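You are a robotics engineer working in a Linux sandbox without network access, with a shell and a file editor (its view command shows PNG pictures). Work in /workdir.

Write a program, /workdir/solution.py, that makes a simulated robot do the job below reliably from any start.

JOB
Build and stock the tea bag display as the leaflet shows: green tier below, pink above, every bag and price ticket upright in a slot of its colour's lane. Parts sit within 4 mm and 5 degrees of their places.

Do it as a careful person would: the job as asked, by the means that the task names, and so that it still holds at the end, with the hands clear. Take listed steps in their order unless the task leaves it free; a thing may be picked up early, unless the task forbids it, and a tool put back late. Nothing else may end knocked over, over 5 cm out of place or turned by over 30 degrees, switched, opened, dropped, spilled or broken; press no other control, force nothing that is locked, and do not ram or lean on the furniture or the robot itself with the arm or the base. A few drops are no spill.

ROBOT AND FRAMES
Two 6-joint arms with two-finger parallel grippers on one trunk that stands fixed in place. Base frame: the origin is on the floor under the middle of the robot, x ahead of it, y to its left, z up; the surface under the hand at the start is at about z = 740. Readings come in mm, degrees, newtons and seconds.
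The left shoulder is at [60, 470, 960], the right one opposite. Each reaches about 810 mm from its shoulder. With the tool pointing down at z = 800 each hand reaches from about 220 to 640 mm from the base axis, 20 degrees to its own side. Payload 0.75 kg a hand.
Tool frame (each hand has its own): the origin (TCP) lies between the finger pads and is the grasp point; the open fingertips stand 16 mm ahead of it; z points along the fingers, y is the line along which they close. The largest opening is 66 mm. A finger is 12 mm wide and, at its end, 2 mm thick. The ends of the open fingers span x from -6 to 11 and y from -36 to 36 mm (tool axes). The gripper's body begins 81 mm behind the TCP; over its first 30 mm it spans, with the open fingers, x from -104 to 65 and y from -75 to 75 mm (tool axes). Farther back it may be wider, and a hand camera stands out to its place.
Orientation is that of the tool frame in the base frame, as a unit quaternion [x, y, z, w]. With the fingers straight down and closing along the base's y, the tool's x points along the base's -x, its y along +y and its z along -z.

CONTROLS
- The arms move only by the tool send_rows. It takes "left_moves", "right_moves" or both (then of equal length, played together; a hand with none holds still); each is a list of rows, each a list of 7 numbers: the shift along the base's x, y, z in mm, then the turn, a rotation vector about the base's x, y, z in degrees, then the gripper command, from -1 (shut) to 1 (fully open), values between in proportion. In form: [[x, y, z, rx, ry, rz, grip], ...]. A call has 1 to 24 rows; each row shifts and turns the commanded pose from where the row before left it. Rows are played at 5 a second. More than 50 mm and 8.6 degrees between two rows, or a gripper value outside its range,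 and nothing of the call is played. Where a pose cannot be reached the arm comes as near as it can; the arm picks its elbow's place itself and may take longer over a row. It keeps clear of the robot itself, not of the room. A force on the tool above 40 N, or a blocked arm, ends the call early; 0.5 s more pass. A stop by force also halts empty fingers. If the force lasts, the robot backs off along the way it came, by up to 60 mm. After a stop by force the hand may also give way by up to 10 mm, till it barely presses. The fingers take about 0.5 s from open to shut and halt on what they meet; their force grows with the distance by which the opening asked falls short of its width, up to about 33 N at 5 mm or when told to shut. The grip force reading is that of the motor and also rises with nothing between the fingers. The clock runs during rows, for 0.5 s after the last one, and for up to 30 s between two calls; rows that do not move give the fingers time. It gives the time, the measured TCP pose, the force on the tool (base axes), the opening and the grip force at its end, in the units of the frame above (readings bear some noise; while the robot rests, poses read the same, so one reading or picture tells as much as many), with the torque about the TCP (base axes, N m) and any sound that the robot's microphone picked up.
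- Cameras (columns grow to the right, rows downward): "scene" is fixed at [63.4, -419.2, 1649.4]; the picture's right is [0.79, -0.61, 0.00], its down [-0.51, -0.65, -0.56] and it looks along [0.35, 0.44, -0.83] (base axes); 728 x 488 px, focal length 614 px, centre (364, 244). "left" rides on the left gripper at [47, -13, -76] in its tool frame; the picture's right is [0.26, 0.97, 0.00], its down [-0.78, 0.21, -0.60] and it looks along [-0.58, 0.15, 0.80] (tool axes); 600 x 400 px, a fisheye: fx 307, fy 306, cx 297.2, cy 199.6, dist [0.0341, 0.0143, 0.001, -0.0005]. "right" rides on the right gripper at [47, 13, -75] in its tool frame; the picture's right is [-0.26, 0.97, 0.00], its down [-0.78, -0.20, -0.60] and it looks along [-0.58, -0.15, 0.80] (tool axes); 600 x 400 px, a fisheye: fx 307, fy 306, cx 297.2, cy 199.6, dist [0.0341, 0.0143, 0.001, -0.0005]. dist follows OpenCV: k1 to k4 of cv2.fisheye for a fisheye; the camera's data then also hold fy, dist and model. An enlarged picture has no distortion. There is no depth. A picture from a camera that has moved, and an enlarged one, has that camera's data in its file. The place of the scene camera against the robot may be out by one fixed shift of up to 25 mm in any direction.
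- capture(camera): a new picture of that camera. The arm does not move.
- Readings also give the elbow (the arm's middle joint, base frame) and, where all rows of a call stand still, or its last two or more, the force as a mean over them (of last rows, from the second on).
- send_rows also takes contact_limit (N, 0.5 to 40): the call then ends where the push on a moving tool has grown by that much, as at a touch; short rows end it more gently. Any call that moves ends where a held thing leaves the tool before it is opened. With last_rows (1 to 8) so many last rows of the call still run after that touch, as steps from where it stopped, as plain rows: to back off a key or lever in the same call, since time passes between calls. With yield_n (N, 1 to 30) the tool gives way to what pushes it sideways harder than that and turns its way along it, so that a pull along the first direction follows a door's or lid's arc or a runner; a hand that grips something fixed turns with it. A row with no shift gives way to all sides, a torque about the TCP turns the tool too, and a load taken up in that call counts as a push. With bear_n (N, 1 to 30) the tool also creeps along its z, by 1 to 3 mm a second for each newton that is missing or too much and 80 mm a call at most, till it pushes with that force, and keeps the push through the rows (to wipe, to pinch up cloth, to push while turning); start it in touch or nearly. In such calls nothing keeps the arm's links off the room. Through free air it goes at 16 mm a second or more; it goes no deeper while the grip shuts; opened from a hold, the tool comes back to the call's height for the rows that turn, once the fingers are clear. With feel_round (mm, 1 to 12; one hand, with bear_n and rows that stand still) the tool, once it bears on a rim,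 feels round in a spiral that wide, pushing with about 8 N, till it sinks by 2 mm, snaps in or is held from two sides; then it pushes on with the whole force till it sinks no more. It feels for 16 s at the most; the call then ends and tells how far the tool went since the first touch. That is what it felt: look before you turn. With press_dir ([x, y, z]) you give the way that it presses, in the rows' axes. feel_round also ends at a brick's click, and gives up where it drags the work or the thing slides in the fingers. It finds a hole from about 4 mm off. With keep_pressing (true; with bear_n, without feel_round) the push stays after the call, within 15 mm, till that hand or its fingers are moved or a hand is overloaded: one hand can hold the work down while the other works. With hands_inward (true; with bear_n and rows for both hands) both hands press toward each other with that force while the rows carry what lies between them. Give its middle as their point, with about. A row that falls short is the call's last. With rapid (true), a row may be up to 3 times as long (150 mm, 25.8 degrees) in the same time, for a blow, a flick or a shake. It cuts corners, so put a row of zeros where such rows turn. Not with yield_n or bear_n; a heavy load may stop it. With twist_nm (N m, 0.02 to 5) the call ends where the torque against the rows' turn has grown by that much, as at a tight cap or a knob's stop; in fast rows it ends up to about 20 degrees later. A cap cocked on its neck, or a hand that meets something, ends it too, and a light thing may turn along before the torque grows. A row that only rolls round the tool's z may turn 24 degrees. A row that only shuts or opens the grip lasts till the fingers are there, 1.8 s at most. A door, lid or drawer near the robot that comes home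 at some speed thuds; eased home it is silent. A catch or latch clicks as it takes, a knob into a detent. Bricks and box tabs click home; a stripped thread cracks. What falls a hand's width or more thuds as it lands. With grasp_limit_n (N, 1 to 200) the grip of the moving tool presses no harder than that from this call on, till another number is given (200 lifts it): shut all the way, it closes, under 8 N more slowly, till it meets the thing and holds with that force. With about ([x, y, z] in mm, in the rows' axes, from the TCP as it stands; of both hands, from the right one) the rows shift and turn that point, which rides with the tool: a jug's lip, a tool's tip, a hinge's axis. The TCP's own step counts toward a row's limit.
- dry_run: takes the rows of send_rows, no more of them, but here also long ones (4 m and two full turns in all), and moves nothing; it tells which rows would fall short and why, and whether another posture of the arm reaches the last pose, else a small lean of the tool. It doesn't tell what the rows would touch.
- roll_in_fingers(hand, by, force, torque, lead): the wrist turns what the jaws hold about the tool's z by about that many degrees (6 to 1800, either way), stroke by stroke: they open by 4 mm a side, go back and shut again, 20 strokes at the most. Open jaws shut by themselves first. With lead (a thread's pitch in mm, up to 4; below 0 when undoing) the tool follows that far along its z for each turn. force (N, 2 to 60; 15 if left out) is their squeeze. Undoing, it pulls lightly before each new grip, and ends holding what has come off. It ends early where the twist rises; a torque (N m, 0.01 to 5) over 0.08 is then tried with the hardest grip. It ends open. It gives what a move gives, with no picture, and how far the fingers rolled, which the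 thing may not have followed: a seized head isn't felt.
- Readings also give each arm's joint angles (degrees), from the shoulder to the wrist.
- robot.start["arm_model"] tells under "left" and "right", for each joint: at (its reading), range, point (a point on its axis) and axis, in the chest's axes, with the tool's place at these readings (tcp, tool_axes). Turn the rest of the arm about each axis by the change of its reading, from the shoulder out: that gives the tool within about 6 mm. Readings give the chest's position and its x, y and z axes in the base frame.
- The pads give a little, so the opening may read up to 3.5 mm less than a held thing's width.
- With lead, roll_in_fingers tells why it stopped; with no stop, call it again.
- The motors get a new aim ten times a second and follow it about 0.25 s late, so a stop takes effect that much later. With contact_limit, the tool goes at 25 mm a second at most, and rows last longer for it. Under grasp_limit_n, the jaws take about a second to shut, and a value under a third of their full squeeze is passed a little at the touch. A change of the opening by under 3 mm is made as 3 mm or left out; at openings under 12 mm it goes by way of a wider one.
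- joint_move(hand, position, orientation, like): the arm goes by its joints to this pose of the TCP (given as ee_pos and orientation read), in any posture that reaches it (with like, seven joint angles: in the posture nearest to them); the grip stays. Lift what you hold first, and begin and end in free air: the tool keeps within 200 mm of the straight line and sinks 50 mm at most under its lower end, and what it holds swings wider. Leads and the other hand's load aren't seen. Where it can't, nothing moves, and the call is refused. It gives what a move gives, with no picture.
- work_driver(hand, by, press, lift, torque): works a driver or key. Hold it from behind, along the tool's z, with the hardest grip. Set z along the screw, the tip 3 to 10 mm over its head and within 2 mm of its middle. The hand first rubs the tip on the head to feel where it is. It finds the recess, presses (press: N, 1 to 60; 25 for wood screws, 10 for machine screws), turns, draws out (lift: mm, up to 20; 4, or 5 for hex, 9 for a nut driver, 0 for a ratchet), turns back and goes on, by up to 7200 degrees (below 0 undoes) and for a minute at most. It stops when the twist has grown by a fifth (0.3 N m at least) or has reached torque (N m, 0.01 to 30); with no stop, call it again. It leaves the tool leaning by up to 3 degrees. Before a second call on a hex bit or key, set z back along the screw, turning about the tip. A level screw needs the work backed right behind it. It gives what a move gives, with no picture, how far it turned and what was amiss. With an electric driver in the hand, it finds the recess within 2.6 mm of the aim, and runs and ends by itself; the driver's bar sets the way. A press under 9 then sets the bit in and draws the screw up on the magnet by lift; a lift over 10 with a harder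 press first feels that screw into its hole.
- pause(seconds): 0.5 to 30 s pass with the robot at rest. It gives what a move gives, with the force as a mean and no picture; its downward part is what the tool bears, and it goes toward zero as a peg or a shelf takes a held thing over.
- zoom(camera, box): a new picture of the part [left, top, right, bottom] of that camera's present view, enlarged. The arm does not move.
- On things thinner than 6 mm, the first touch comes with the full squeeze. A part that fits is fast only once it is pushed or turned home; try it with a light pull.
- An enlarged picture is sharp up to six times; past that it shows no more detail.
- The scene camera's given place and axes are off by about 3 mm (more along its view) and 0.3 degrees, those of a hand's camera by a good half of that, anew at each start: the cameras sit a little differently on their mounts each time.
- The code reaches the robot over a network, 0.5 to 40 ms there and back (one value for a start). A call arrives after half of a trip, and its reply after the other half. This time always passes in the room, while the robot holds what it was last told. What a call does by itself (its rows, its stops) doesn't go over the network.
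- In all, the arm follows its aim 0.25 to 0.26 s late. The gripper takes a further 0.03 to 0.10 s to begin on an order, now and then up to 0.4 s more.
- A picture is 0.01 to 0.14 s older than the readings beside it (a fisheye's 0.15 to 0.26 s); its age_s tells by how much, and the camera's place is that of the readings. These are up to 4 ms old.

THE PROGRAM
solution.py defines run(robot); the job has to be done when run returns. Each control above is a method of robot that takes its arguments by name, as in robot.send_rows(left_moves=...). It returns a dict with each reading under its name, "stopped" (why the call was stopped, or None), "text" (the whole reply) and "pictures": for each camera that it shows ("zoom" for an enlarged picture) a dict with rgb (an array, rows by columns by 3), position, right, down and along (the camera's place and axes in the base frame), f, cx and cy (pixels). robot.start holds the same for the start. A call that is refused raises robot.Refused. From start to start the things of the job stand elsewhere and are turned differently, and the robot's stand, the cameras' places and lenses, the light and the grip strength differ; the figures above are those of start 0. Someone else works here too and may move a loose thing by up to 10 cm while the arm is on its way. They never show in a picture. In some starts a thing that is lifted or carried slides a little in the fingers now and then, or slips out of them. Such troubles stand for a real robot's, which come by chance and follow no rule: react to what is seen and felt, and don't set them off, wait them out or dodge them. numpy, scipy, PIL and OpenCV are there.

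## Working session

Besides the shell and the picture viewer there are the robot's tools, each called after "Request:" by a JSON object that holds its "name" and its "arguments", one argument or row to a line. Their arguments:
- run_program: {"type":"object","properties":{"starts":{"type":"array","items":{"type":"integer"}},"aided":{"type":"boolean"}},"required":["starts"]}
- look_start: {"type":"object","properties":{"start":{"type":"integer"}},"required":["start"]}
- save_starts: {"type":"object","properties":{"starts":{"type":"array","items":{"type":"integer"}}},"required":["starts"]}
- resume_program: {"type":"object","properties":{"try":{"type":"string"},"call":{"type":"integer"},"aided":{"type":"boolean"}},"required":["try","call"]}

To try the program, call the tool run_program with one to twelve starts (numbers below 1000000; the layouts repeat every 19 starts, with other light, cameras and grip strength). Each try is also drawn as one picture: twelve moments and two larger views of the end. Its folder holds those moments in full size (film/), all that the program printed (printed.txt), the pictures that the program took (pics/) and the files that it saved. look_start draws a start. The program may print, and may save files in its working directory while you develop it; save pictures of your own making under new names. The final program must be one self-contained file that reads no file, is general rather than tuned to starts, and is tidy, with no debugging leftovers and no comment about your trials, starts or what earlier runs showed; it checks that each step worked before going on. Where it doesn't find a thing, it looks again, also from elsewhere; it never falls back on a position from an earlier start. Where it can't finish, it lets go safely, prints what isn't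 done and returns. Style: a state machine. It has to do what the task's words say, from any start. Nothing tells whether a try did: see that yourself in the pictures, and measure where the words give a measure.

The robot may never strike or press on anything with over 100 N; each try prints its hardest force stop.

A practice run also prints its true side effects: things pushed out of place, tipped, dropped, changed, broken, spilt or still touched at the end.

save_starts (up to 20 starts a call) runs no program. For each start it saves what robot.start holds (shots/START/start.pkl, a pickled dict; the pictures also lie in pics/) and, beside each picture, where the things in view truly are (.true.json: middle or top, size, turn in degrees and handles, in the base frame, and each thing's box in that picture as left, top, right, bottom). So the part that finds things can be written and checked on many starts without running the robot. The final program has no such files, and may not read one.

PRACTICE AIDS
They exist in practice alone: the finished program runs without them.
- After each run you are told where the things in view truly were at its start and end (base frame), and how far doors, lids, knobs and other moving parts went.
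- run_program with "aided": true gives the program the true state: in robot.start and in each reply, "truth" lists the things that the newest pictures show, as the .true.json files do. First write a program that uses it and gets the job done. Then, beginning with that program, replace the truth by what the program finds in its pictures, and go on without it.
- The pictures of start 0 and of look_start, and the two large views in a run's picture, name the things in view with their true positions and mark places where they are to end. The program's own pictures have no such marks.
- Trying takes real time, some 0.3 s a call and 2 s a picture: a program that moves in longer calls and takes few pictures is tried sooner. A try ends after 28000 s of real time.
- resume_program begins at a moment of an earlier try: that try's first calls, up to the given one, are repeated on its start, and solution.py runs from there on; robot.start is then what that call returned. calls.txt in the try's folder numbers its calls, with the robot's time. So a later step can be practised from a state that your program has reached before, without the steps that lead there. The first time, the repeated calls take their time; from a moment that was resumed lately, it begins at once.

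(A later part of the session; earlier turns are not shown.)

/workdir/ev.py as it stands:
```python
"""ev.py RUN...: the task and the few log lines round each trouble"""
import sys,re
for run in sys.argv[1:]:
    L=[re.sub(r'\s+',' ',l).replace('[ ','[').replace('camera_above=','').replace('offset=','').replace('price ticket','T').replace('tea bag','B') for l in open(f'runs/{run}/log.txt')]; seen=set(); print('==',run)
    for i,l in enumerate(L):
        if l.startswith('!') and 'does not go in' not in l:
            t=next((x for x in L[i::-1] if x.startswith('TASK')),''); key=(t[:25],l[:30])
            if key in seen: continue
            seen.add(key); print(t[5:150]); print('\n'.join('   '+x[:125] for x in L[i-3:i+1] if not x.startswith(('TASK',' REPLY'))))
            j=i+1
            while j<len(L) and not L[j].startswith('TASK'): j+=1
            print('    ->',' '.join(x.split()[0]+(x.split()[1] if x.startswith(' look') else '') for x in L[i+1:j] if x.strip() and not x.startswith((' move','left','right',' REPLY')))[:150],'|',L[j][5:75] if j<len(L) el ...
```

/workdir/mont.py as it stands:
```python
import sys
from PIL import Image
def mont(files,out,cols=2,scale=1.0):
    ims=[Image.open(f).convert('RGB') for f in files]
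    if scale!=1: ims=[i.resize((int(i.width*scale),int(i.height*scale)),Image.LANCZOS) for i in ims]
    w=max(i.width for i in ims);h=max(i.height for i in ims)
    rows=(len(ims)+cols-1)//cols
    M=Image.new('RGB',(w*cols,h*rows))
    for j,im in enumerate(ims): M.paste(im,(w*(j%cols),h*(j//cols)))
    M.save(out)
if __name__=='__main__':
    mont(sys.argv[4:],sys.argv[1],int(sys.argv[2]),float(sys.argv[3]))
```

Request:
{"name": "run_program", "arguments": {
  "starts": [53,55,67,64,57,58,60,61,62,66,69,71],
  "aided": false
}}

```text
start 53: the program ran to its end; ended at 1239 s after 621 calls; force stops 0; side effects: none; picture: runs/021_start53/film.png
truly, at the start (base frame, mm): green rack tier middle [522.0, -110.0, 761.0], turned -91.0 degrees; pink rack tier middle [360.0, -104.0, 761.0], turned -87.0 degrees; yellow-tagged tea bag middle [348.0, 122.0, 799.0], turned -89.0 degrees; red-tagged tea bag middle [394.0, 123.0, 799.0], turned -89.0 degrees; blue-tagged tea bag middle [440.0, 124.0, 799.0], turned -89.0 degrees; blue-tagged tea bag middle [486.0, 124.0, 799.0], turned -89.0 degrees; yellow-tagged tea bag middle [532.0, 125.0, 799.0], turned -89.0 degrees; red-tagged tea bag middle [578.0, 125.0, 799.0], turned -89.0 degrees; red-tagged tea bag middle [316.0, -340.0, 799.0], turned -94.0 degrees; blue-tagged tea bag middle [361.0, -343.0, 799.0], turned -94.0 degrees; yellow-tagged tea bag middle [407.0, -346.0, 799.0], turned -94.0 degrees; red-tagged tea bag middle [453.0, -349.0, 799.0], turned -94.0 degrees; yellow-tagged tea bag middle [499.0, -353.0, 799.0], turned -94.0 degrees; blue-tagged tea bag middle [545.0, -356.0, 799.0], turned -94.0 degrees; rack post middle [543.0, -486.0, 815.0], turned -74.0 degrees;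 rack post middle [589.0, -472.0, 815.0], turned -74.0 degrees
truly, at the end (base frame, mm): green rack tier middle [358.0, -97.0, 761.0], turned -89.0 degrees; pink rack tier middle [359.0, -96.0, 900.0], turned -89.0 degrees; yellow-tagged tea bag middle [333.0, -97.0, 954.0], turned -89.0 degrees; red-tagged tea bag middle [332.0, -15.0, 816.0], turned -89.0 degrees; blue-tagged tea bag middle [336.0, -178.0, 954.0], turned -89.0 degrees; blue-tagged tea bag middle [335.0, -180.0, 816.0], turned -89.0 degrees; yellow-tagged tea bag middle [335.0, -98.0, 816.0], turned -89.0 degrees; red-tagged tea bag middle [382.0, -13.0, 954.0], turned -89.0 degrees; red-tagged tea bag middle [382.0, -13.0, 816.0], turned -89.0 degrees; blue-tagged tea bag middle [387.0, -177.0, 954.0], turned -88.0 degrees; yellow-tagged tea bag middle [385.0, -96.0, 954.0], turned -89.0 degrees; red-tagged tea bag middle [333.0, -14.0, 954.0], turned -89.0 degrees; yellow-tagged tea bag middle [384.0, -95.0, 815.0], turned -89.0 degrees; blue-tagged tea bag middle [386.0, -178.0, 816.0], turned -88.0 degrees; rack post middle [306.0, 47.0, 829.0], turned -68.0 degrees; rack post middle [312.0, -242.0, 829.0], turned -87.0 degrees
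Setback: the green tier is not where it was
The display is built and stocked.

start 55: the program ran to its end; ended at 1253 s after 619 calls; force stops 0; side effects: none; picture: runs/021_start55/film.png
truly, at the start (base frame, mm): green rack tier middle [535.0, 100.0, 761.0], turned -90.0 degrees; pink rack tier middle [349.0, 103.0, 761.0], turned -91.0 degrees; yellow-tagged tea bag middle [347.0, 347.0, 799.0], turned -88.0 degrees; red-tagged tea bag middle [393.0, 349.0, 799.0], turned -88.0 degrees; blue-tagged tea bag middle [439.0, 350.0, 799.0], turned -88.0 degrees; blue-tagged tea bag middle [485.0, 351.0, 799.0], turned -88.0 degrees; yellow-tagged tea bag middle [531.0, 353.0, 799.0], turned -88.0 degrees; red-tagged tea bag middle [577.0, 354.0, 799.0], turned -88.0 degrees; red-tagged tea bag middle [359.0, -125.0, 799.0], turned -91.0 degrees; blue-tagged tea bag middle [405.0, -125.0, 799.0], turned -91.0 degrees; yellow-tagged tea bag middle [451.0, -126.0, 799.0], turned -91.0 degrees; red-tagged tea bag middle [497.0, -126.0, 799.0], turned -91.0 degrees; yellow-tagged tea bag middle [543.0, -127.0, 799.0], turned -91.0 degrees; blue-tagged tea bag middle [589.0, -127.0, 799.0], turned -91.0 degrees; rack post middle [382.0, -219.0, 815.0], turned -116.0 degrees; rack post middle [425.0, -240.0, 815.0], turned -116.0 degrees
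truly, at the end (base frame, mm): green rack tier middle [348.0, 95.0, 761.0], turned -90.0 degrees; pink rack tier middle [348.0, 94.0, 900.0], turned -90.0 degrees; yellow-tagged tea bag middle [322.0, 93.0, 954.0], turned -90.0 degrees; red-tagged tea bag middle [373.0, 177.0, 954.0], turned -90.0 degrees; blue-tagged tea bag middle [325.0, 11.0, 954.0], turned -90.0 degrees; blue-tagged tea bag middle [325.0, 11.0, 816.0], turned -90.0 degrees; yellow-tagged tea bag middle [372.0, 93.0, 954.0], turned -90.0 degrees; red-tagged tea bag middle [372.0, 176.0, 816.0], turned -90.0 degrees; red-tagged tea bag middle [323.0, 178.0, 954.0], turned -90.0 degrees; blue-tagged tea bag middle [375.0, 13.0, 816.0], turned -90.0 degrees; yellow-tagged tea bag middle [325.0, 96.0, 816.0], turned -90.0 degrees; red-tagged tea bag middle [324.0, 177.0, 816.0], turned -90.0 degrees; blue-tagged tea bag middle [372.0, 11.0, 954.0], turned -90.0 degrees; rack post middle [398.0, 240.0, 829.0], turned 130.0 degrees; rack post middle [298.0, 239.0, 829.0], turned 110.0 degrees; rack post middle [298.0, -51.0, 829.0], turned -111.0 degrees
The display is built and stocked.

start 67: the program ran to its end; ended at 1129 s after 549 calls; force stops 0; side effects: none; picture: runs/021_start67/film.png
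truly, at the start (base frame, mm): green rack tier middle [584.0, -42.0, 761.0], turned -87.0 degrees; pink rack tier middle [424.0, -49.0, 761.0], turned -90.0 degrees; yellow-tagged tea bag middle [384.0, 187.0, 799.0], turned -87.0 degrees; red-tagged tea bag middle [429.0, 190.0, 799.0], turned -87.0 degrees; blue-tagged tea bag middle [475.0, 192.0, 799.0], turned -87.0 degrees; blue-tagged tea bag middle [521.0, 194.0, 799.0], turned -87.0 degrees; yellow-tagged tea bag middle [567.0, 196.0, 799.0], turned -87.0 degrees; red-tagged tea bag middle [613.0, 198.0, 799.0], turned -87.0 degrees; red-tagged tea bag middle [377.0, -308.0, 799.0], turned -89.0 degrees; blue-tagged tea bag middle [423.0, -307.0, 799.0], turned -89.0 degrees; yellow-tagged tea bag middle [468.0, -306.0, 799.0], turned -89.0 degrees; red-tagged tea bag middle [514.0, -304.0, 799.0], turned -89.0 degrees; yellow-tagged tea bag middle [560.0, -303.0, 799.0], turned -89.0 degrees; blue-tagged tea bag middle [606.0, -302.0, 799.0], turned -89.0 degrees; rack post middle [547.0, -413.0, 815.0], turned -114.0 degrees; rack post middle [591.0, -433.0, 815.0], turned -114.0 degrees
truly, at the end (base frame, mm): green rack tier middle [423.0, -35.0, 761.0], turned -90.0 degrees; pink rack tier middle [424.0, -34.0, 900.0], turned -90.0 degrees; yellow-tagged tea bag middle [398.0, -35.0, 954.0], turned -89.0 degrees; red-tagged tea bag middle [399.0, 47.0, 954.0], turned -90.0 degrees; blue-tagged tea bag middle [399.0, -118.0, 816.0], turned -89.0 degrees; blue-tagged tea bag middle [450.0, -118.0, 816.0], turned -90.0 degrees; yellow-tagged tea bag middle [400.0, -36.0, 816.0], turned -89.0 degrees; red-tagged tea bag middle [450.0, 48.0, 954.0], turned -89.0 degrees; red-tagged tea bag middle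 [449.0, 48.0, 816.0], turned -90.0 degrees; blue-tagged tea bag middle [399.0, -116.0, 954.0], turned -90.0 degrees; red-tagged tea bag middle [400.0, 49.0, 816.0], turned -90.0 degrees; yellow-tagged tea bag middle [449.0, -34.0, 954.0], turned -90.0 degrees; blue-tagged tea bag middle [450.0, -117.0, 954.0], turned -90.0 degrees; rack post middle [473.0, 111.0, 829.0], turned 11.0 degrees; rack post middle [374.0, -181.0, 829.0], turned 31.0 degrees; rack post middle [475.0, -180.0, 829.0], turned 11.0 degrees
The display is built and stocked.

start 64: the program ran to its end; ended at 1177 s after 581 calls; force stops 0; side effects: none; picture: runs/021_start64/film.png
truly, at the start (base frame, mm): green rack tier middle [539.0, 98.0, 761.0], turned -99.0 degrees; pink rack tier middle [353.0, 85.0, 761.0], turned -87.0 degrees; yellow-tagged tea bag middle [310.0, 355.0, 799.0], turned -96.0 degrees; red-tagged tea bag middle [356.0, 351.0, 799.0], turned -96.0 degrees; blue-tagged tea bag middle [402.0, 346.0, 799.0], turned -96.0 degrees; blue-tagged tea bag middle [448.0, 341.0, 799.0], turned -96.0 degrees; yellow-tagged tea bag middle [493.0, 337.0, 799.0], turned -96.0 degrees; red-tagged tea bag middle [539.0, 332.0, 799.0], turned -96.0 degrees; red-tagged tea bag middle [330.0, -145.0, 799.0], turned -90.0 degrees; blue-tagged tea bag middle [376.0, -145.0, 799.0], turned -90.0 degrees; yellow-tagged tea bag middle [422.0, -145.0, 799.0], turned -90.0 degrees; red-tagged tea bag middle [468.0, -145.0, 799.0], turned -90.0 degrees; yellow-tagged tea bag middle [514.0, -145.0, 799.0], turned -90.0 degrees; blue-tagged tea bag middle [560.0, -145.0, 799.0], turned -90.0 degrees; rack post middle [467.0, -280.0, 815.0], turned -87.0 degrees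; rack post middle [515.0, -278.0, 815.0], turned -87.0 degrees
truly, at the end (base frame, mm): green rack tier middle [350.0, 74.0, 761.0], turned -91.0 degrees; pink rack tier middle [350.0, 74.0, 900.0], turned -91.0 degrees; yellow-tagged tea bag middle [325.0, 74.0, 954.0], turned -91.0 degrees; red-tagged tea bag middle [377.0, 157.0, 954.0], turned -91.0 degrees; blue-tagged tea bag middle [376.0, -11.0, 816.0], turned -91.0 degrees; blue-tagged tea bag middle [324.0, -9.0, 816.0], turned -91.0 degrees; yellow-tagged tea bag middle [376.0, 73.0, 954.0], turned -91.0 degrees; red-tagged tea bag middle [376.0, 155.0, 816.0], turned -91.0 degrees; red-tagged tea bag middle [326.0, 157.0, 954.0], turned -90.0 degrees; blue-tagged tea bag middle [325.0, -8.0, 954.0], turned -91.0 degrees; yellow-tagged tea bag middle [326.0, 74.0, 816.0], turned -91.0 degrees; red-tagged tea bag middle [328.0, 158.0, 816.0], turned -90.0 degrees; blue-tagged tea bag middle [374.0, -9.0, 954.0], turned -91.0 degrees; rack post middle [302.0, 219.0, 829.0], turned 50.0 degrees; rack post middle [399.0, -72.0, 829.0], turned -10.0 degrees; rack post middle [299.0, -71.0, 829.0], turned -68.0 degrees
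Setback: something holds up the right arm
The display is built and stocked.

start 57: the program ran to its end; ended at 1128 s after 562 calls; force stops 0; side effects: none; picture: runs/021_start57/film.png
truly, at the start (base frame, mm): green rack tier middle [539.0, 53.0, 761.0], turned -88.0 degrees; pink rack tier middle [365.0, 39.0, 761.0], turned -91.0 degrees; yellow-tagged tea bag middle [355.0, 312.0, 799.0], turned -90.0 degrees; red-tagged tea bag middle [401.0, 312.0, 799.0], turned -90.0 degrees; blue-tagged tea bag middle [447.0, 312.0, 799.0], turned -90.0 degrees; blue-tagged tea bag middle [493.0, 312.0, 799.0], turned -90.0 degrees; yellow-tagged tea bag middle [539.0, 312.0, 799.0], turned -90.0 degrees; red-tagged tea bag middle [585.0, 312.0, 799.0], turned -90.0 degrees; red-tagged tea bag middle [310.0, -192.0, 799.0], turned -91.0 degrees; blue-tagged tea bag middle [356.0, -193.0, 799.0], turned -91.0 degrees; yellow-tagged tea bag middle [402.0, -193.0, 799.0], turned -91.0 degrees; red-tagged tea bag middle [448.0, -194.0, 799.0], turned -91.0 degrees; yellow-tagged tea bag middle [494.0, -195.0, 799.0], turned -91.0 degrees; blue-tagged tea bag middle [540.0, -195.0, 799.0], turned -91.0 degrees; rack post middle [378.0, -319.0, 815.0], turned -58.0 degrees; rack post middle [418.0, -294.0, 815.0], turned -58.0 degrees
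truly, at the end (base frame, mm): green rack tier middle [365.0, 29.0, 761.0], turned -90.0 degrees; pink rack tier middle [365.0, 28.0, 900.0], turned -90.0 degrees; yellow-tagged tea bag middle [341.0, 28.0, 954.0], turned -90.0 degrees; red-tagged tea bag middle [392.0, 110.0, 954.0], turned -90.0 degrees; blue-tagged tea bag middle [340.0, -55.0, 816.0], turned -90.0 degrees; blue-tagged tea bag middle [389.0, -56.0, 816.0], turned -90.0 degrees; yellow-tagged tea bag middle [391.0, 28.0, 954.0], turned -90.0 degrees; red-tagged tea bag middle [341.0, 110.0, 954.0], turned -90.0 degrees; red-tagged tea bag middle [392.0, 112.0, 816.0], turned -90.0 degrees; blue-tagged tea bag middle [390.0, -52.0, 954.0], turned -91.0 degrees; yellow-tagged tea bag middle [341.0, 29.0, 816.0], turned -91.0 degrees; red-tagged tea bag middle [341.0, 111.0, 816.0], turned -90.0 degrees; yellow-tagged tea bag middle [392.0, 29.0, 816.0], turned -90.0 degrees; blue-tagged tea bag middle [339.0, -54.0, 954.0], turned -90.0 degrees; rack post middle [317.0, 174.0, 829.0], turned 89.0 degrees; rack post middle [415.0, 174.0, 829.0], turned 130.0 degrees
The display is built and stocked.

start 58: the program ran to its end; ended at 1065 s after 529 calls; force stops 0; side effects: none; picture: runs/021_start58/film.png
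truly, at the start (base frame, mm): green rack tier middle [531.0, -35.0, 761.0], turned -85.0 degrees; pink rack tier middle [352.0, -31.0, 761.0], turned -90.0 degrees; yellow-tagged tea bag middle [325.0, 200.0, 799.0], turned -86.0 degrees; red-tagged tea bag middle [371.0, 204.0, 799.0], turned -86.0 degrees; blue-tagged tea bag middle [417.0, 207.0, 799.0], turned -86.0 degrees; blue-tagged tea bag middle [463.0, 211.0, 799.0], turned -86.0 degrees; yellow-tagged tea bag middle [509.0, 214.0, 799.0], turned -86.0 degrees; red-tagged tea bag middle [555.0, 217.0, 799.0], turned -86.0 degrees; red-tagged tea bag middle [348.0, -289.0, 799.0], turned -89.0 degrees; blue-tagged tea bag middle [394.0, -289.0, 799.0], turned -89.0 degrees; yellow-tagged tea bag middle [440.0, -288.0, 799.0], turned -89.0 degrees; red-tagged tea bag middle [486.0, -287.0, 799.0], turned -89.0 degrees; yellow-tagged tea bag middle [532.0, -286.0, 799.0], turned -89.0 degrees; blue-tagged tea bag middle [578.0, -285.0, 799.0], turned -89.0 degrees; rack post middle [564.0, -415.0, 815.0], turned -99.0 degrees; rack post middle [611.0, -423.0, 815.0], turned -99.0 degrees
truly, at the end (base frame, mm): green rack tier middle [351.0, -22.0, 761.0], turned -90.0 degrees; pink rack tier middle [351.0, -22.0, 900.0], turned -89.0 degrees; yellow-tagged tea bag middle [375.0, -22.0, 816.0], turned -90.0 degrees; red-tagged tea bag middle [376.0, 60.0, 954.0], turned -90.0 degrees; blue-tagged tea bag middle [328.0, -106.0, 816.0], turned -89.0 degrees; blue-tagged tea bag middle [378.0, -105.0, 816.0], turned -90.0 degrees; yellow-tagged tea bag middle [326.0, -21.0, 816.0], turned -89.0 degrees; red-tagged tea bag middle [326.0, 60.0, 954.0], turned -90.0 degrees; red-tagged tea bag middle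 [326.0, 62.0, 816.0], turned -90.0 degrees; blue-tagged tea bag middle [378.0, -104.0, 954.0], turned -90.0 degrees; yellow-tagged tea bag middle [375.0, -21.0, 954.0], turned -89.0 degrees; red-tagged tea bag middle [374.0, 61.0, 816.0], turned -90.0 degrees; yellow-tagged tea bag middle [328.0, -22.0, 954.0], turned -89.0 degrees; blue-tagged tea bag middle [327.0, -103.0, 954.0], turned -89.0 degrees; rack post middle [400.0, 124.0, 829.0], turned 10.0 degrees; rack post middle [302.0, -168.0, 829.0], turned -150.0 degrees
The display is built and stocked.

start 60: the program ran to its end; ended at 1148 s after 567 calls; force stops 0; side effects: none; picture: runs/021_start60/film.png
truly, at the start (base frame, mm): green rack tier middle [570.0, -67.0, 761.0], turned -90.0 degrees; pink rack tier middle [409.0, -41.0, 761.0], turned -93.0 degrees; yellow-tagged tea bag middle [391.0, 195.0, 799.0], turned -87.0 degrees; red-tagged tea bag middle [437.0, 197.0, 799.0], turned -87.0 degrees; blue-tagged tea bag middle [483.0, 200.0, 799.0], turned -87.0 degrees; blue-tagged tea bag middle [529.0, 203.0, 799.0], turned -87.0 degrees; yellow-tagged tea bag middle [575.0, 205.0, 799.0], turned -87.0 degrees; red-tagged tea bag middle [621.0, 208.0, 799.0], turned -87.0 degrees; red-tagged tea bag middle [375.0, -300.0, 799.0], turned -89.0 degrees; blue-tagged tea bag middle [421.0, -299.0, 799.0], turned -89.0 degrees; yellow-tagged tea bag middle [467.0, -298.0, 799.0], turned -89.0 degrees; red-tagged tea bag middle [513.0, -297.0, 799.0], turned -89.0 degrees; yellow-tagged tea bag middle [559.0, -295.0, 799.0], turned -89.0 degrees; blue-tagged tea bag middle [605.0, -294.0, 799.0], turned -89.0 degrees; rack post middle [592.0, -436.0, 815.0], turned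 -98.0 degrees; rack post middle [639.0, -443.0, 815.0], turned -98.0 degrees
truly, at the end (base frame, mm): green rack tier middle [408.0, -28.0, 761.0], turned -90.0 degrees; pink rack tier middle [408.0, -28.0, 900.0], turned -90.0 degrees; yellow-tagged tea bag middle [385.0, -29.0, 816.0], turned -90.0 degrees; red-tagged tea bag middle [383.0, 52.0, 954.0], turned -90.0 degrees; blue-tagged tea bag middle [383.0, -111.0, 816.0], turned -90.0 degrees; blue-tagged tea bag middle [434.0, -111.0, 816.0], turned -90.0 degrees; yellow-tagged tea bag middle [434.0, -28.0, 816.0], turned -91.0 degrees; red-tagged tea bag middle [432.0, 55.0, 954.0], turned -91.0 degrees; red-tagged tea bag middle [384.0, 54.0, 816.0], turned -91.0 degrees; blue-tagged tea bag middle [382.0, -111.0, 954.0], turned -91.0 degrees; yellow-tagged tea bag middle [382.0, -29.0, 954.0], turned -90.0 degrees; red-tagged tea bag middle [433.0, 55.0, 816.0], turned -90.0 degrees; yellow-tagged tea bag middle [433.0, -29.0, 954.0], turned -90.0 degrees; blue-tagged tea bag middle [432.0, -111.0, 954.0], turned -90.0 degrees; rack post middle [459.0, 117.0, 829.0], turned 10.0 degrees; rack post middle [359.0, 118.0, 829.0], turned 65.0 degrees
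The display is built and stocked.

start 61: the program ran to its end; ended at 1239 s after 623 calls; force stops 0; side effects: none; picture: runs/021_start61/film.png
truly, at the start (base frame, mm): green rack tier middle [535.0, -50.0, 761.0], turned -90.0 degrees; pink rack tier middle [376.0, -46.0, 761.0], turned -90.0 degrees; yellow-tagged tea bag middle [324.0, 211.0, 799.0], turned -97.0 degrees; red-tagged tea bag middle [370.0, 205.0, 799.0], turned -97.0 degrees; blue-tagged tea bag middle [416.0, 200.0, 799.0], turned -97.0 degrees; blue-tagged tea bag middle [461.0, 195.0, 799.0], turned -97.0 degrees; yellow-tagged tea bag middle [507.0, 189.0, 799.0], turned -97.0 degrees; red-tagged tea bag middle [553.0, 184.0, 799.0], turned -97.0 degrees; red-tagged tea bag middle [309.0, -273.0, 799.0], turned -91.0 degrees; blue-tagged tea bag middle [355.0, -273.0, 799.0], turned -91.0 degrees; yellow-tagged tea bag middle [401.0, -274.0, 799.0], turned -91.0 degrees; red-tagged tea bag middle [447.0, -275.0, 799.0], turned -91.0 degrees; yellow-tagged tea bag middle [493.0, -276.0, 799.0], turned -91.0 degrees; blue-tagged tea bag middle [539.0, -277.0, 799.0], turned -91.0 degrees; rack post middle [369.0, -384.0, 815.0], turned -112.0 degrees; rack post middle [414.0, -402.0, 815.0], turned -112.0 degrees
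truly, at the end (base frame, mm): green rack tier middle [383.0, -16.0, 761.0], turned -90.0 degrees; pink rack tier middle [384.0, -15.0, 900.0], turned -90.0 degrees; blue-tagged tea bag middle [359.0, -98.0, 816.0], turned -90.0 degrees; blue-tagged tea bag middle [410.0, -99.0, 816.0], turned -90.0 degrees; yellow-tagged tea bag middle [359.0, -18.0, 816.0], turned -90.0 degrees; red-tagged tea bag middle [408.0, 70.0, 816.0], turned -90.0 degrees; red-tagged tea bag middle [359.0, 68.0, 816.0], turned -90.0 degrees; blue-tagged tea bag middle [360.0, -97.0, 954.0], turned -90.0 degrees; rack post middle [433.0, 129.0, 829.0], turned 41.0 degrees; rack post middle [333.0, 130.0, 829.0], turned 101.0 degrees; rack post middle [434.0, -161.0, 829.0], turned 18.0 degrees; rack post middle [334.0, -161.0, 829.0], turned -58.0 degrees; red price ticket middle [383.0, 338.0, 769.0], turned -91.0 degrees; post block middle [382.0, -415.0, 755.0], turned -112.0 degrees; ticket block middle [387.0, 338.0, 749.0], turned -91.0 degrees
Setback: the fingers missed the red price ticket
Setback: the fingers missed the red price ticket
Setback: the fingers missed the red price ticket
Setback: the fingers missed the red price ticket
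Setback: the fingers missed the red price ticket
Setback: the fingers missed the red price ticket
Setback: the fingers missed the red price ticket
Setback: the fingers missed the red price ticket
Setback: the fingers missed the red price ticket
Setback: the fingers missed the red price ticket
Setback: the fingers missed the red price ticket
Setback: the fingers missed the red price ticket
Setback: the fingers missed the red price ticket
Not done: price tickets (2 of 3 in place)

start 62: the program ran to its end; ended at 1321 s after 674 calls; force stops 0; side effects: none; picture: runs/021_start62/film.png
truly, at the start (base frame, mm): green rack tier middle [535.0, 50.0, 761.0], turned -90.0 degrees; pink rack tier middle [380.0, 49.0, 761.0], turned -90.0 degrees; yellow-tagged tea bag middle [313.0, 314.0, 799.0], turned -93.0 degrees; red-tagged tea bag middle [359.0, 311.0, 799.0], turned -93.0 degrees; blue-tagged tea bag middle [405.0, 308.0, 799.0], turned -93.0 degrees; blue-tagged tea bag middle [451.0, 306.0, 799.0], turned -93.0 degrees; yellow-tagged tea bag middle [497.0, 303.0, 799.0], turned -93.0 degrees; red-tagged tea bag middle [542.0, 301.0, 799.0], turned -93.0 degrees; red-tagged tea bag middle [309.0, -191.0, 799.0], turned -87.0 degrees; blue-tagged tea bag middle [355.0, -188.0, 799.0], turned -87.0 degrees; yellow-tagged tea bag middle [401.0, -186.0, 799.0], turned -87.0 degrees; red-tagged tea bag middle [447.0, -183.0, 799.0], turned -87.0 degrees; yellow-tagged tea bag middle [493.0, -181.0, 799.0], turned -87.0 degrees; blue-tagged tea bag middle [539.0, -178.0, 799.0], turned -87.0 degrees; rack post middle [486.0, -332.0, 815.0], turned -83.0 degrees; rack post middle [533.0, -326.0, 815.0], turned -83.0 degrees
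truly, at the end (base frame, mm): green rack tier middle [378.0, 38.0, 761.0], turned -90.0 degrees; pink rack tier middle [379.0, 37.0, 900.0], turned -90.0 degrees; yellow-tagged tea bag middle [355.0, 37.0, 954.0], turned -90.0 degrees; red-tagged tea bag middle [404.0, 120.0, 954.0], turned -90.0 degrees; blue-tagged tea bag middle [354.0, -45.0, 816.0], turned -90.0 degrees; blue-tagged tea bag middle [404.0, -45.0, 816.0], turned -90.0 degrees; yellow-tagged tea bag middle [405.0, 37.0, 954.0], turned -90.0 degrees; red-tagged tea bag middle [405.0, 121.0, 816.0], turned -90.0 degrees; red-tagged tea bag middle [353.0, 122.0, 954.0], turned -91.0 degrees; blue-tagged tea bag middle [353.0, -45.0, 954.0], turned -91.0 degrees; yellow-tagged tea bag middle [354.0, 38.0, 816.0], turned -90.0 degrees; red-tagged tea bag middle [355.0, 120.0, 816.0], turned -90.0 degrees; yellow-tagged tea bag middle [405.0, 38.0, 816.0], turned -90.0 degrees; blue-tagged tea bag middle [404.0, -45.0, 954.0], turned -90.0 degrees; rack post middle [329.0, 183.0, 829.0], turned 51.0 degrees; rack post middle [429.0, 183.0, 829.0], turned 50.0 degrees
Setback: the yellow price ticket does not go in
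The display is built and stocked.

start 66: the program ran to its end; ended at 1213 s after 595 calls; force stops 0; side effects: none; picture: runs/021_start66/film.png
truly, at the start (base frame, mm): green rack tier middle [529.0, 71.0, 761.0], turned -90.0 degrees; pink rack tier middle [367.0, 70.0, 761.0], turned -85.0 degrees; yellow-tagged tea bag middle [381.0, 312.0, 799.0], turned -93.0 degrees; red-tagged tea bag middle [427.0, 309.0, 799.0], turned -93.0 degrees; blue-tagged tea bag middle [473.0, 307.0, 799.0], turned -93.0 degrees; blue-tagged tea bag middle [519.0, 304.0, 799.0], turned -93.0 degrees; yellow-tagged tea bag middle [565.0, 302.0, 799.0], turned -93.0 degrees; red-tagged tea bag middle [611.0, 299.0, 799.0], turned -93.0 degrees; red-tagged tea bag middle [327.0, -191.0, 799.0], turned -87.0 degrees; blue-tagged tea bag middle [373.0, -188.0, 799.0], turned -87.0 degrees; yellow-tagged tea bag middle [419.0, -186.0, 799.0], turned -87.0 degrees; red-tagged tea bag middle [465.0, -184.0, 799.0], turned -87.0 degrees; yellow-tagged tea bag middle [511.0, -182.0, 799.0], turned -87.0 degrees; blue-tagged tea bag middle [557.0, -179.0, 799.0], turned -87.0 degrees; rack post middle [431.0, -339.0, 815.0], turned -77.0 degrees; rack post middle [478.0, -329.0, 815.0], turned -77.0 degrees
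truly, at the end (base frame, mm): green rack tier middle [366.0, 35.0, 761.0], turned -90.0 degrees; pink rack tier middle [366.0, 34.0, 900.0], turned -90.0 degrees; yellow-tagged tea bag middle [340.0, 34.0, 954.0], turned -90.0 degrees; red-tagged tea bag middle [343.0, 117.0, 954.0], turned -90.0 degrees; blue-tagged tea bag middle [342.0, -48.0, 816.0], turned -90.0 degrees; blue-tagged tea bag middle [391.0, -50.0, 816.0], turned -90.0 degrees; yellow-tagged tea bag middle [392.0, 33.0, 954.0], turned -91.0 degrees; red-tagged tea bag middle [393.0, 117.0, 954.0], turned -90.0 degrees; red-tagged tea bag middle [393.0, 119.0, 816.0], turned -91.0 degrees; blue-tagged tea bag middle [341.0, -46.0, 954.0], turned -90.0 degrees; red-tagged tea bag middle [342.0, 118.0, 816.0], turned -90.0 degrees; yellow-tagged tea bag middle [391.0, 37.0, 816.0], turned -90.0 degrees; blue-tagged tea bag middle [392.0, -47.0, 954.0], turned -90.0 degrees; rack post middle [316.0, 180.0, 829.0], turned 89.0 degrees; rack post middle [415.0, -110.0, 829.0], turned 29.0 degrees; rack post middle [316.0, -110.0, 829.0], turned -51.0 degrees
Setback: the left arm was stopped: stopped in row 10 (left hand): the held thing left the tool; the commanded pose is now the measured one
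The display is built and stocked.

start 69: the program ran to its end; ended at 1119 s after 562 calls; force stops 0; side effects: none; picture: runs/021_start69/film.png
truly, at the start (base frame, mm): green rack tier middle [535.0, -50.0, 761.0], turned -90.0 degrees; pink rack tier middle [370.0, -50.0, 761.0], turned -90.0 degrees; yellow-tagged tea bag middle [310.0, 178.0, 799.0], turned -82.0 degrees; red-tagged tea bag middle [355.0, 185.0, 799.0], turned -82.0 degrees; blue-tagged tea bag middle [401.0, 192.0, 799.0], turned -82.0 degrees; blue-tagged tea bag middle [446.0, 198.0, 799.0], turned -82.0 degrees; yellow-tagged tea bag middle [492.0, 205.0, 799.0], turned -82.0 degrees; red-tagged tea bag middle [537.0, 212.0, 799.0], turned -82.0 degrees; red-tagged tea bag middle [312.0, -277.0, 799.0], turned -93.0 degrees; blue-tagged tea bag middle [358.0, -280.0, 799.0], turned -93.0 degrees; yellow-tagged tea bag middle [404.0, -282.0, 799.0], turned -93.0 degrees; red-tagged tea bag middle [450.0, -285.0, 799.0], turned -93.0 degrees; yellow-tagged tea bag middle [496.0, -288.0, 799.0], turned -93.0 degrees; blue-tagged tea bag middle [542.0, -291.0, 799.0], turned -93.0 degrees; rack post middle [372.0, -445.0, 815.0], turned -50.0 degrees; rack post middle [409.0, -414.0, 815.0], turned -50.0 degrees
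truly, at the end (base frame, mm): green rack tier middle [368.0, -43.0, 761.0], turned -89.0 degrees; pink rack tier middle [368.0, -43.0, 900.0], turned -89.0 degrees; yellow-tagged tea bag middle [342.0, -46.0, 816.0], turned -89.0 degrees; red-tagged tea bag middle [342.0, 39.0, 954.0], turned -89.0 degrees; blue-tagged tea bag middle [344.0, -125.0, 815.0], turned -89.0 degrees; blue-tagged tea bag middle [393.0, -125.0, 816.0], turned -89.0 degrees; yellow-tagged tea bag middle [393.0, -43.0, 816.0], turned -89.0 degrees; red-tagged tea bag middle [393.0, 41.0, 954.0], turned -89.0 degrees; red-tagged tea bag middle [341.0, 40.0, 816.0], turned -89.0 degrees; blue-tagged tea bag middle [395.0, -124.0, 954.0], turned -89.0 degrees; yellow-tagged tea bag middle [392.0, -42.0, 954.0], turned -89.0 degrees; red-tagged tea bag middle [391.0, 42.0, 816.0], turned -89.0 degrees; yellow-tagged tea bag middle [342.0, -43.0, 954.0], turned -89.0 degrees; blue-tagged tea bag middle [344.0, -125.0, 954.0], turned -88.0 degrees; rack post middle [420.0, -187.0, 829.0], turned 20.0 degrees; rack post middle [321.0, -189.0, 829.0], turned -20.0 degrees
The display is built and stocked.

start 71: the program ran to its end; ended at 1340 s after 681 calls; force stops 0; side effects: none; picture: runs/021_start71/film.png
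truly, at the start (base frame, mm): green rack tier middle [574.0, 63.0, 761.0], turned -90.0 degrees; pink rack tier middle [413.0, 53.0, 761.0], turned -85.0 degrees; yellow-tagged tea bag middle [345.0, 295.0, 799.0], turned -90.0 degrees; red-tagged tea bag middle [391.0, 295.0, 799.0], turned -90.0 degrees; blue-tagged tea bag middle [437.0, 295.0, 799.0], turned -90.0 degrees; blue-tagged tea bag middle [483.0, 295.0, 799.0], turned -90.0 degrees; yellow-tagged tea bag middle [529.0, 295.0, 799.0], turned -90.0 degrees; red-tagged tea bag middle [575.0, 295.0, 799.0], turned -90.0 degrees; red-tagged tea bag middle [353.0, -199.0, 799.0], turned -90.0 degrees; blue-tagged tea bag middle [399.0, -199.0, 799.0], turned -90.0 degrees; yellow-tagged tea bag middle [445.0, -199.0, 799.0], turned -90.0 degrees; red-tagged tea bag middle [491.0, -198.0, 799.0], turned -90.0 degrees; yellow-tagged tea bag middle [537.0, -198.0, 799.0], turned -90.0 degrees; blue-tagged tea bag middle [583.0, -198.0, 799.0], turned -90.0 degrees; rack post middle [627.0, -313.0, 815.0], turned -122.0 degrees; rack post middle [668.0, -339.0, 815.0], turned -122.0 degrees
truly, at the end (base frame, mm): green rack tier middle [412.0, 23.0, 761.0], turned -91.0 degrees; pink rack tier middle [412.0, 23.0, 900.0], turned -91.0 degrees; yellow-tagged tea bag middle [388.0, 21.0, 954.0], turned -90.0 degrees; red-tagged tea bag middle [388.0, 107.0, 954.0], turned -91.0 degrees; blue-tagged tea bag middle [387.0, -60.0, 816.0], turned -91.0 degrees; blue-tagged tea bag middle [436.0, -61.0, 816.0], turned -91.0 degrees; yellow-tagged tea bag middle [437.0, 23.0, 954.0], turned -91.0 degrees; red-tagged tea bag middle [438.0, 105.0, 954.0], turned -91.0 degrees; red-tagged tea bag middle [388.0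, 108.0, 816.0], turned -91.0 degrees; blue-tagged tea bag middle [437.0, -58.0, 954.0], turned -91.0 degrees; yellow-tagged tea bag middle [388.0, 24.0, 816.0], turned -91.0 degrees; red-tagged tea bag middle [438.0, 106.0, 816.0], turned -91.0 degrees; yellow-tagged tea bag middle [436.0, 25.0, 816.0], turned -90.0 degrees; blue-tagged tea bag middle [387.0, -59.0, 954.0], turned -91.0 degrees; rack post middle [460.0, -122.0, 829.0], turned 139.0 degrees; rack post middle [363.0, 169.0, 829.0], turned -37.0 degrees
Setback: the right arm was stopped: stopped in row 7 (right hand): the held thing left the tool; the commanded pose is now the measured one
Setback: the red price ticket does not go in
The display is built and stocked.
```

```bash
cd /workdir; python3 ev.py 021_start53 021_start64 021_start61 021_start62 021_start66 021_start71 | cut -c1-170; for s in 53 55 67 64 57 58 60 61 62 66 69 71; do echo $s $(grep 'judge.*ticket' runs/021_start$s/log.txt | awk '{printf "%s:%s/%s%s ", substr($2,1,1), $(NF-1-($NF=="REDO")), $(NF-($NF=="REDO")), ($NF=="REDO"?"R":"")}'); done
```

```text
== 021_start53
right green tier from [521.5 -114.1 740. ] to [359.3 -97.7 740. ] Grip(tilt=15, True, 0) cost 3.5 t=91.9 
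    move c53 r by [255.2 385.2 -307.7] off [1.6 -0.9 1.9 -0.2 -0.1 -0.1] f [-9.6 -7.8 2.1] o 42.9 
    look 12 c54 0.3s hand [0.9 0.9 -1.2 0.2 0. 0.1] all [41 310] part [22 266] seat [521.9 -113.5 740. 0. 0. -1.7] BAD green tie
   !Trouble('the green tier is not where it was') 
    -> recover search look13 located | right green tier from [463.4 -124.7 740. ] to [359.3 -97.7 740. ] Grip
== 021_start64
right post from [471.5 -281.6 748. ] to [305.2 217.9 762. ] Grip(tilt=50, True, 0) cost 12.6 t=607.9 
    move c316 r by [-1. 0.7 -1.8] off [1.7 -1.3 -3.4 -0.3 0.1 -0.2] f [-4.8 -16.9 -0.2] o 18.1 
    move c317 r by [-1.6 1.3 3.3] off [1.9 0.8 11.2 0.4 -0.2 -0.2] f [-1.9 -10.6 -2.5] o 18.0 
    move c318 r by [-1.8 -0.8 -11.3] off [0.5 0.5 6.9 0.3 -0.4 -0.1] f [3.3 11.1 0.3] o 18.0 
   !Trouble('something holds up the right arm') 
    -> recover carry align look61 insert release verify look62 | right post from [521.9 -327.4 747.9] to [303.2 -72.3 762. ] Grip(tilt=
== 021_start61
left red T from [388.1 339.6 746. ] to [323.1 69.5 907.3] Grip(tilt=15, True, 0) cost 6.0 t=1054.0 
    grasp c521 
    move c522 l by [-2.9 1.6 13.1] off [-0.6 -0.2 0.2 0.1 0. 0.1] f [6.7 -1.2 -3.6] o 34.0 
    move c523 l by [0.6 -1.4 -28.2] off [0.1 -0.2 -0.4 0.1 0.1 0. ] f [1.6 0.8 2.6] o 34.0 
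   !Trouble('the fingers missed the red T') 
    -> recover | left red T from [386.7 337.3 760.6] to [323. 69.5 907.3] Grip(tilt=15,
left red T from [386.7 337.3 760.6] to [323. 69.5 907.3] Grip(tilt=15, True, 0) cost 5.7 t=1079.6 
    look 103 c530 0.0s hand [0.3 -0.1 -0.1 -0. -0. -0.1] all [82 99] part [48 61] seat [-7.1 0.4 13.8 -3.5 -7.1 -0.5] 
    grasp c530 
    move c531 l by [-1.5 -1.2 -28.9] off [0.7 0.4 0.3 -0. -0.2 -0.4] f [0.9 0.4 2.8] o 34.0 
   !Trouble('the fingers missed the red T') 
    -> recover | left red T from [386.7 337.7 760.1] to [323. 69.5 907.3] Grip(tilt=15,
== 021_start62
== 021_start66
left green tier from [526.8 74.5 740. ] to [364. 39.2 740. ] Grip(tilt=15, True, 0) cost 3.6 t=87.0 
    opening 29.8 33.2 
    lift c54 
   !Trouble('the left arm was stopped: stopped in row 10 (left hand): the held thing left the tool; the commanded pose is now th
    -> recover search look13 located | left green tier from [526.7 78.4 740. ] to [364. 39.2 740. ] Grip(tilt
== 021_start71
53 b:0.1/0.8 b:0.1/1.5 y:0.1/0.5 r:0.1/1.4 r:0.2/0.7 y:0.3/1.1 y:0.2/0.5 b:0.1/1.5
55 y:0.2/0.8 r:0.2/0.9 b:0.2/0.4 b:0.3/1.4
67 b:0.1/1.6 y:0.2/0.6 r:0.1/0.8 r:0.2/0.7 y:0.3/0.5 y:0.1/0.5 b:0.2/1.8
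64 b:0.2/0.7 y:0.1/0.6 r:0.2/0.8 r:0.4/1.5 y:0.2/1.1 y:0.4/1.2 b:0.1/1.5
57 b:0.1/0.8 r:0.2/1.4 y:0.0/0.6 r:0.2/0.6 y:0.0/0.9 y:0.3/0.5 b:0.0/1.4
58 b:0.1/1.3 r:0.1/1.0 y:0.1/1.0 y:0.4/1.6 y:0.5/0.8 b:0.2/1.7
60 b:0.1/1.4 r:0.1/1.4 y:0.2/0.9 r:0.1/1.5 y:0.1/0.8 y:0.2/0.6 b:0.3/1.6
61 y:0.1/0.7 b:0.1/1.4
62 r:0.1/1.4 b:0.0/1.0 y:1.6/1.2 y:0.5/1.2 r:0.2/2.1 y:0.4/0.9 y:0.5/1.0 b:0.2/1.3
66 y:0.1/1.4 b:0.2/1.0 r:0.3/1.5 r:0.1/0.5 y:0.2/1.4 y:0.3/1.2 b:0.4/1.5
69 b:0.0/1.8 y:0.2/0.7 r:0.2/1.4 r:0.1/0.6 y:0.2/0.8 y:0.1/0.7 b:0.2/1.5
71 r:1.3/0.9 r:0.1/0.7 b:0.1/1.6 y:0.1/0.5 r:0.3/0.8 y:0.1/0.6 y:0.1/0.5 b:0.1/1.5
```

```bash
cd /workdir && grep -n "TASK left red price" runs/021_start61/log.txt | head -2; awk '/TASK left red price/{c++} c>=1&&c<=2' runs/021_start61/log.txt | sed 's/  */ /g' | cut -c1-200 | head -30; python3 mont.py m.png 2 1 runs/021_start61/L101.jpg runs/021_start61/L102.jpg runs/021_start61/L103.jpg runs/021_start61/L105.jpg
```

```text
551:TASK left red price ticket from [388.1 339.6 746. ] to [323.1  69.5 907.3] Grip(tilt=15, camera_above=True, offset=0) cost 6.0 t=1054.0
560:TASK left red price ticket from [386.7 337.3 760.6] to [323.   69.5 907.3] Grip(tilt=15, camera_above=True, offset=0) cost 5.7 t=1079.6
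TASK left red price ticket from [388.1 339.6 746. ] to [323.1 69.5 907.3] Grip(tilt=15, camera_above=True, offset=0) cost 6.0 t=1054.0
 move c520 l by [ 66.8 438.2 -160.8] off [ 0.2 -0.1 0.5 -0.2 -0.3 0.1] f [ 6.8 -1.4 -2.7] o 34.0 
 look 102 c521 0.1s hand [ 0.1 0.2 -0.2 -0. 0.1 -0.1] all [41 65] part [11 33] seat [ 0.3 -0.1 -0. 0. 0.2 0.2] BAD red price ticket[11 33]
 grasp c521
 move c522 l by [-2.9 1.6 13.1] off [-0.6 -0.2 0.2 0.1 0. 0.1] f [ 6.7 -1.2 -3.6] o 34.0 
 move c523 l by [ 0.6 -1.4 -28.2] off [ 0.1 -0.2 -0.4 0.1 0.1 0. ] f [1.6 0.8 2.6] o 34.0 
!Trouble('the fingers missed the red price ticket')
 recover c524
 move c527 l by [-0. 0. 35.] off [-1.5 -1. -0.8 -0.2 0.2 -0.2] f [-0.9 0.2 -4. ] o 34.0 
TASK left red price ticket from [386.7 337.3 760.6] to [323. 69.5 907.3] Grip(tilt=15, camera_above=True, offset=0) cost 5.7 t=1079.6
 move c529 l by [ 3.5 3.4 -4. ] off [1.1 0.5 0.5 0. 0.1 0.1] f [-4.5 0.5 1.8] o 34.0 
 look 103 c530 0.0s hand [ 0.3 -0.1 -0.1 -0. -0. -0.1] all [82 99] part [48 61] seat [-7.1 0.4 13.8 -3.5 -7.1 -0.5] 
 grasp c530
 move c531 l by [ -1.5 -1.2 -28.9] off [ 0.7 0.4 0.3 -0. -0.2 -0.4] f [0.9 0.4 2.8] o 34.0 
!Trouble('the fingers missed the red price ticket')
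 recover c532
 move c535 l by [-0. -0. 35.] off [-0.7 -0.5 0.1 -0.1 0.1 -0.2] f [-1.2 0.1 -3.9] o 34.0 
```

View /workdir/m.png

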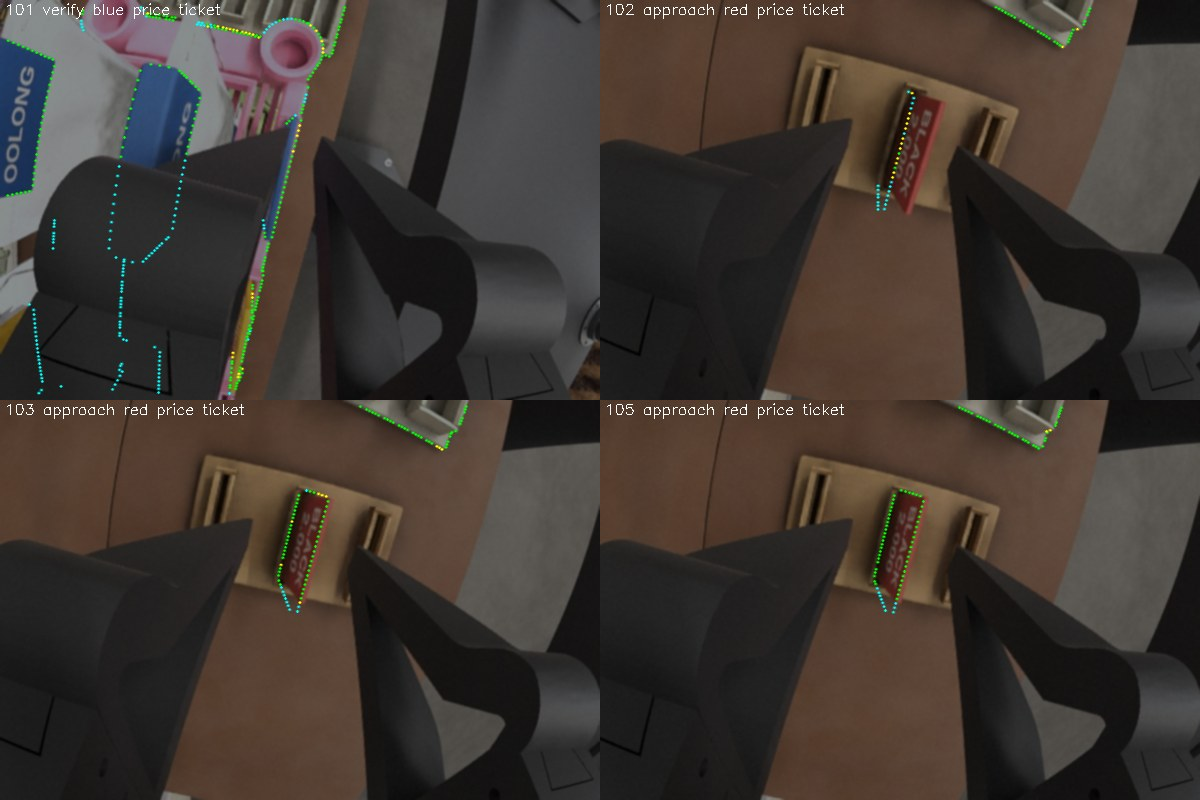

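```bash
cd /workdir && for s in 62 71; do echo == $s; python3 brief.py 021_start$s | grep -A12 "price ticket" | cut -c1-700 | head -24; done
```

```text
== 62
l red price ticket t22: V110 [23 32] seat [-0.1 0.1 -0. -0. 0. -0.1] GR. 2.2 AL.. IN [1.3 0.8 0.5] [0.3 -0.8 0.9] V113 [22 32] seat [-0.3 -0. -0. 0. -0.4 0.4] J:redT [ 0. 0. 0. 0. -0.2 1.4] [32 33] err 0.1 1.4 
l blue price ticket t22: V114 [2 31] seat [0.3 0.1 -0. -0. 0.2 0.3] GR.. 2.2 AL. IN [0.3 0.4 -1.6] [1.3 -0.5 1.] V117 [32 33] seat [0.1 -0. -0. 0. 0.1 0.5] J:blueT [-0. 0. 0. 0. 0.2 0.9] [33 33] err 0.0 1.0 
l yellow price ticket t22: V118 [19 32] seat [-0.1 -0.2 0. 0. -0. 0. ] GR.. 2.2 AL... IN [1.9 -3.9 7.4] [2.4 -2.9 8.7] [2.9 -4.5 9.5] *unjam c594 AL. IN [1.5 -2.4 5.1] [3.1 -4.2 9.4] *unjam c599 AL.. IN [1.5 -1.4 4.7] [2.6 -4.5 9.4] *unjam c605 AL. IN [1.5 -2.7 5.9] [2.6 -3.8 9.8] *unjam c610 AL.. IN [2.2 -1.1 3.3] [2.5 -3.6 9.4] *unjam c616 AL...... IN [1.2 -2.8 5.9] [2.2 -4.3 9.3] *unjam c626
    !Trouble('the yellow price ticket does not go in') *recover c627 AL... IN [-0.9 -0.2 0.6] [0.9 0.1 4.2] V128 [27 32] seat [-1.3 -0. -0. 0. -1.6 0.3] J:yellowT [-0.4 -1.3 -0. 0. -1.1 0.6] [28 32] err 1.6 1.2  *inspect c642
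l yellow price ticket t15: GR.. 2.2 AL. IN [-1. 0.1 0.1] [0.2 0.9 1.3] V132 [28 32] seat [-1. -0. -0. 0. -1.2 -0.1] J:yellowT [-0. 0.1 0. -0. -1.2 -0.2] [28 32] err 0.5 1.2  *inspect c660 J:redT [0.1 0.1 0.1 0. 0.3 2.1] [22 24] err 0.2 2.1  J:yellowT [-0. 0.2 0. -0. -0.9 -0.2] [17 24] err 0.4 0.9  J:yellowT [-0. 0.2 0. -0. -1. -0.2] [19 23] err 0.5 1.0  J:blueT [-0. 0.1 -0. -0. 0.1 1.3] [22 25] err 0.2 1.3  *finish c671
real 1086.7578740119934 cpu 85.00359022
== 71
l red price ticket t15: V104 [23 32] seat [-0.3 0. -0. -0. -0.1 -0.1] GR. 2.1 AL.. IN [1.7 -1.2 5.9] [2.2 -1.5 8.4] [1.6 -2.6 8.9] *unjam c552 AL. IN [0.4 -2.4 3.2] [1.5 -3.5 9.1] *unjam c557 AL. IN [1.5 -1.6 3.9] [2. -3.4 8.5] *unjam c562 AL. IN [0.5 -2.9 3.9] [0.9 -3.2 9.3] *unjam c567 AL.. IN [0.5 -0.6 4.9] [0.7 -3.1 8.9] *unjam c573 AL...... IN [-0. -0.6 3.] [1.6 -0.8 7.5] *unjam c583
    !Trouble('the red price ticket does not go in') *recover c584 AL........ IN [0.1 -1.2 4.9] [1.1 -1. 5.5] V114 [20 34] seat [-0.7 -0. -0. 0. -0.8 0. ] J:redT [-1.3 -0. -0.1 0. 0.1 -0.9] [25 34] err 1.3 0.9  *inspect c604
l red price ticket t22: GR. 2.1 AL. IN [-0.5 -1. 0.1] [0.1 0.1 2.] V118 [26 32] seat [0.2 -0. -0. 0. 0.3 0.2] J:redT [-0. -0. 0. 0. 0.2 0.6] [28 31] err 0.1 0.7 
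l blue price ticket t22: V119 [1 14] seat [0.2 0.1 -0. -0. -0. 0.1] GR.. 2.1 AL... IN [0.9 -1.7 3.3] [-0.1 -0.9 6.1] V122 [25 29] seat [-0.6 -0. -0. 0. -0.7 -0. ] J:blueT [ 0. -0. 0. 0. 0.2 1.6] [29 29] err 0.1 1.6 
l yellow price ticket t22: V123 [9 32] seat [0.1 -0.1 -0. 0. 0. 0. ] GR.. 2.1 AL..... IN [-0.4 -0.5 2.3] [0.2 -0.2 -0.7] V126 [27 29] seat [-0.2 0. 0. -0. -0.2 0.2] J:yellowT [ 0. 0.1 0. -0. -0.2 0.4] [30 31] err 0.1 0.5  *inspect c669 J:redT [-0.1 0.1 0. -0. -0.7 0.4] [24 25] err 0.3 0.8  J:yellowT [ 0.1 0.1 0. -0. -0.1 0.6] [21 22] err 0.1 0.6  J:yellow [ 0.1 -2. 1.4 0.4 0.6 0.2] [32 32] err 2.7 0.7  J:yellowT [ 0.1 -0.1 0.1 0. -0.3 0.5] [22 23] err 0.1 0.5  J:blueT [ 0.1 -0.1 0. -0. 0. 1.5] [23 25] err 0.1 1.5  *finish c679
real 1101.96014046669 cpu 79.992521639
```

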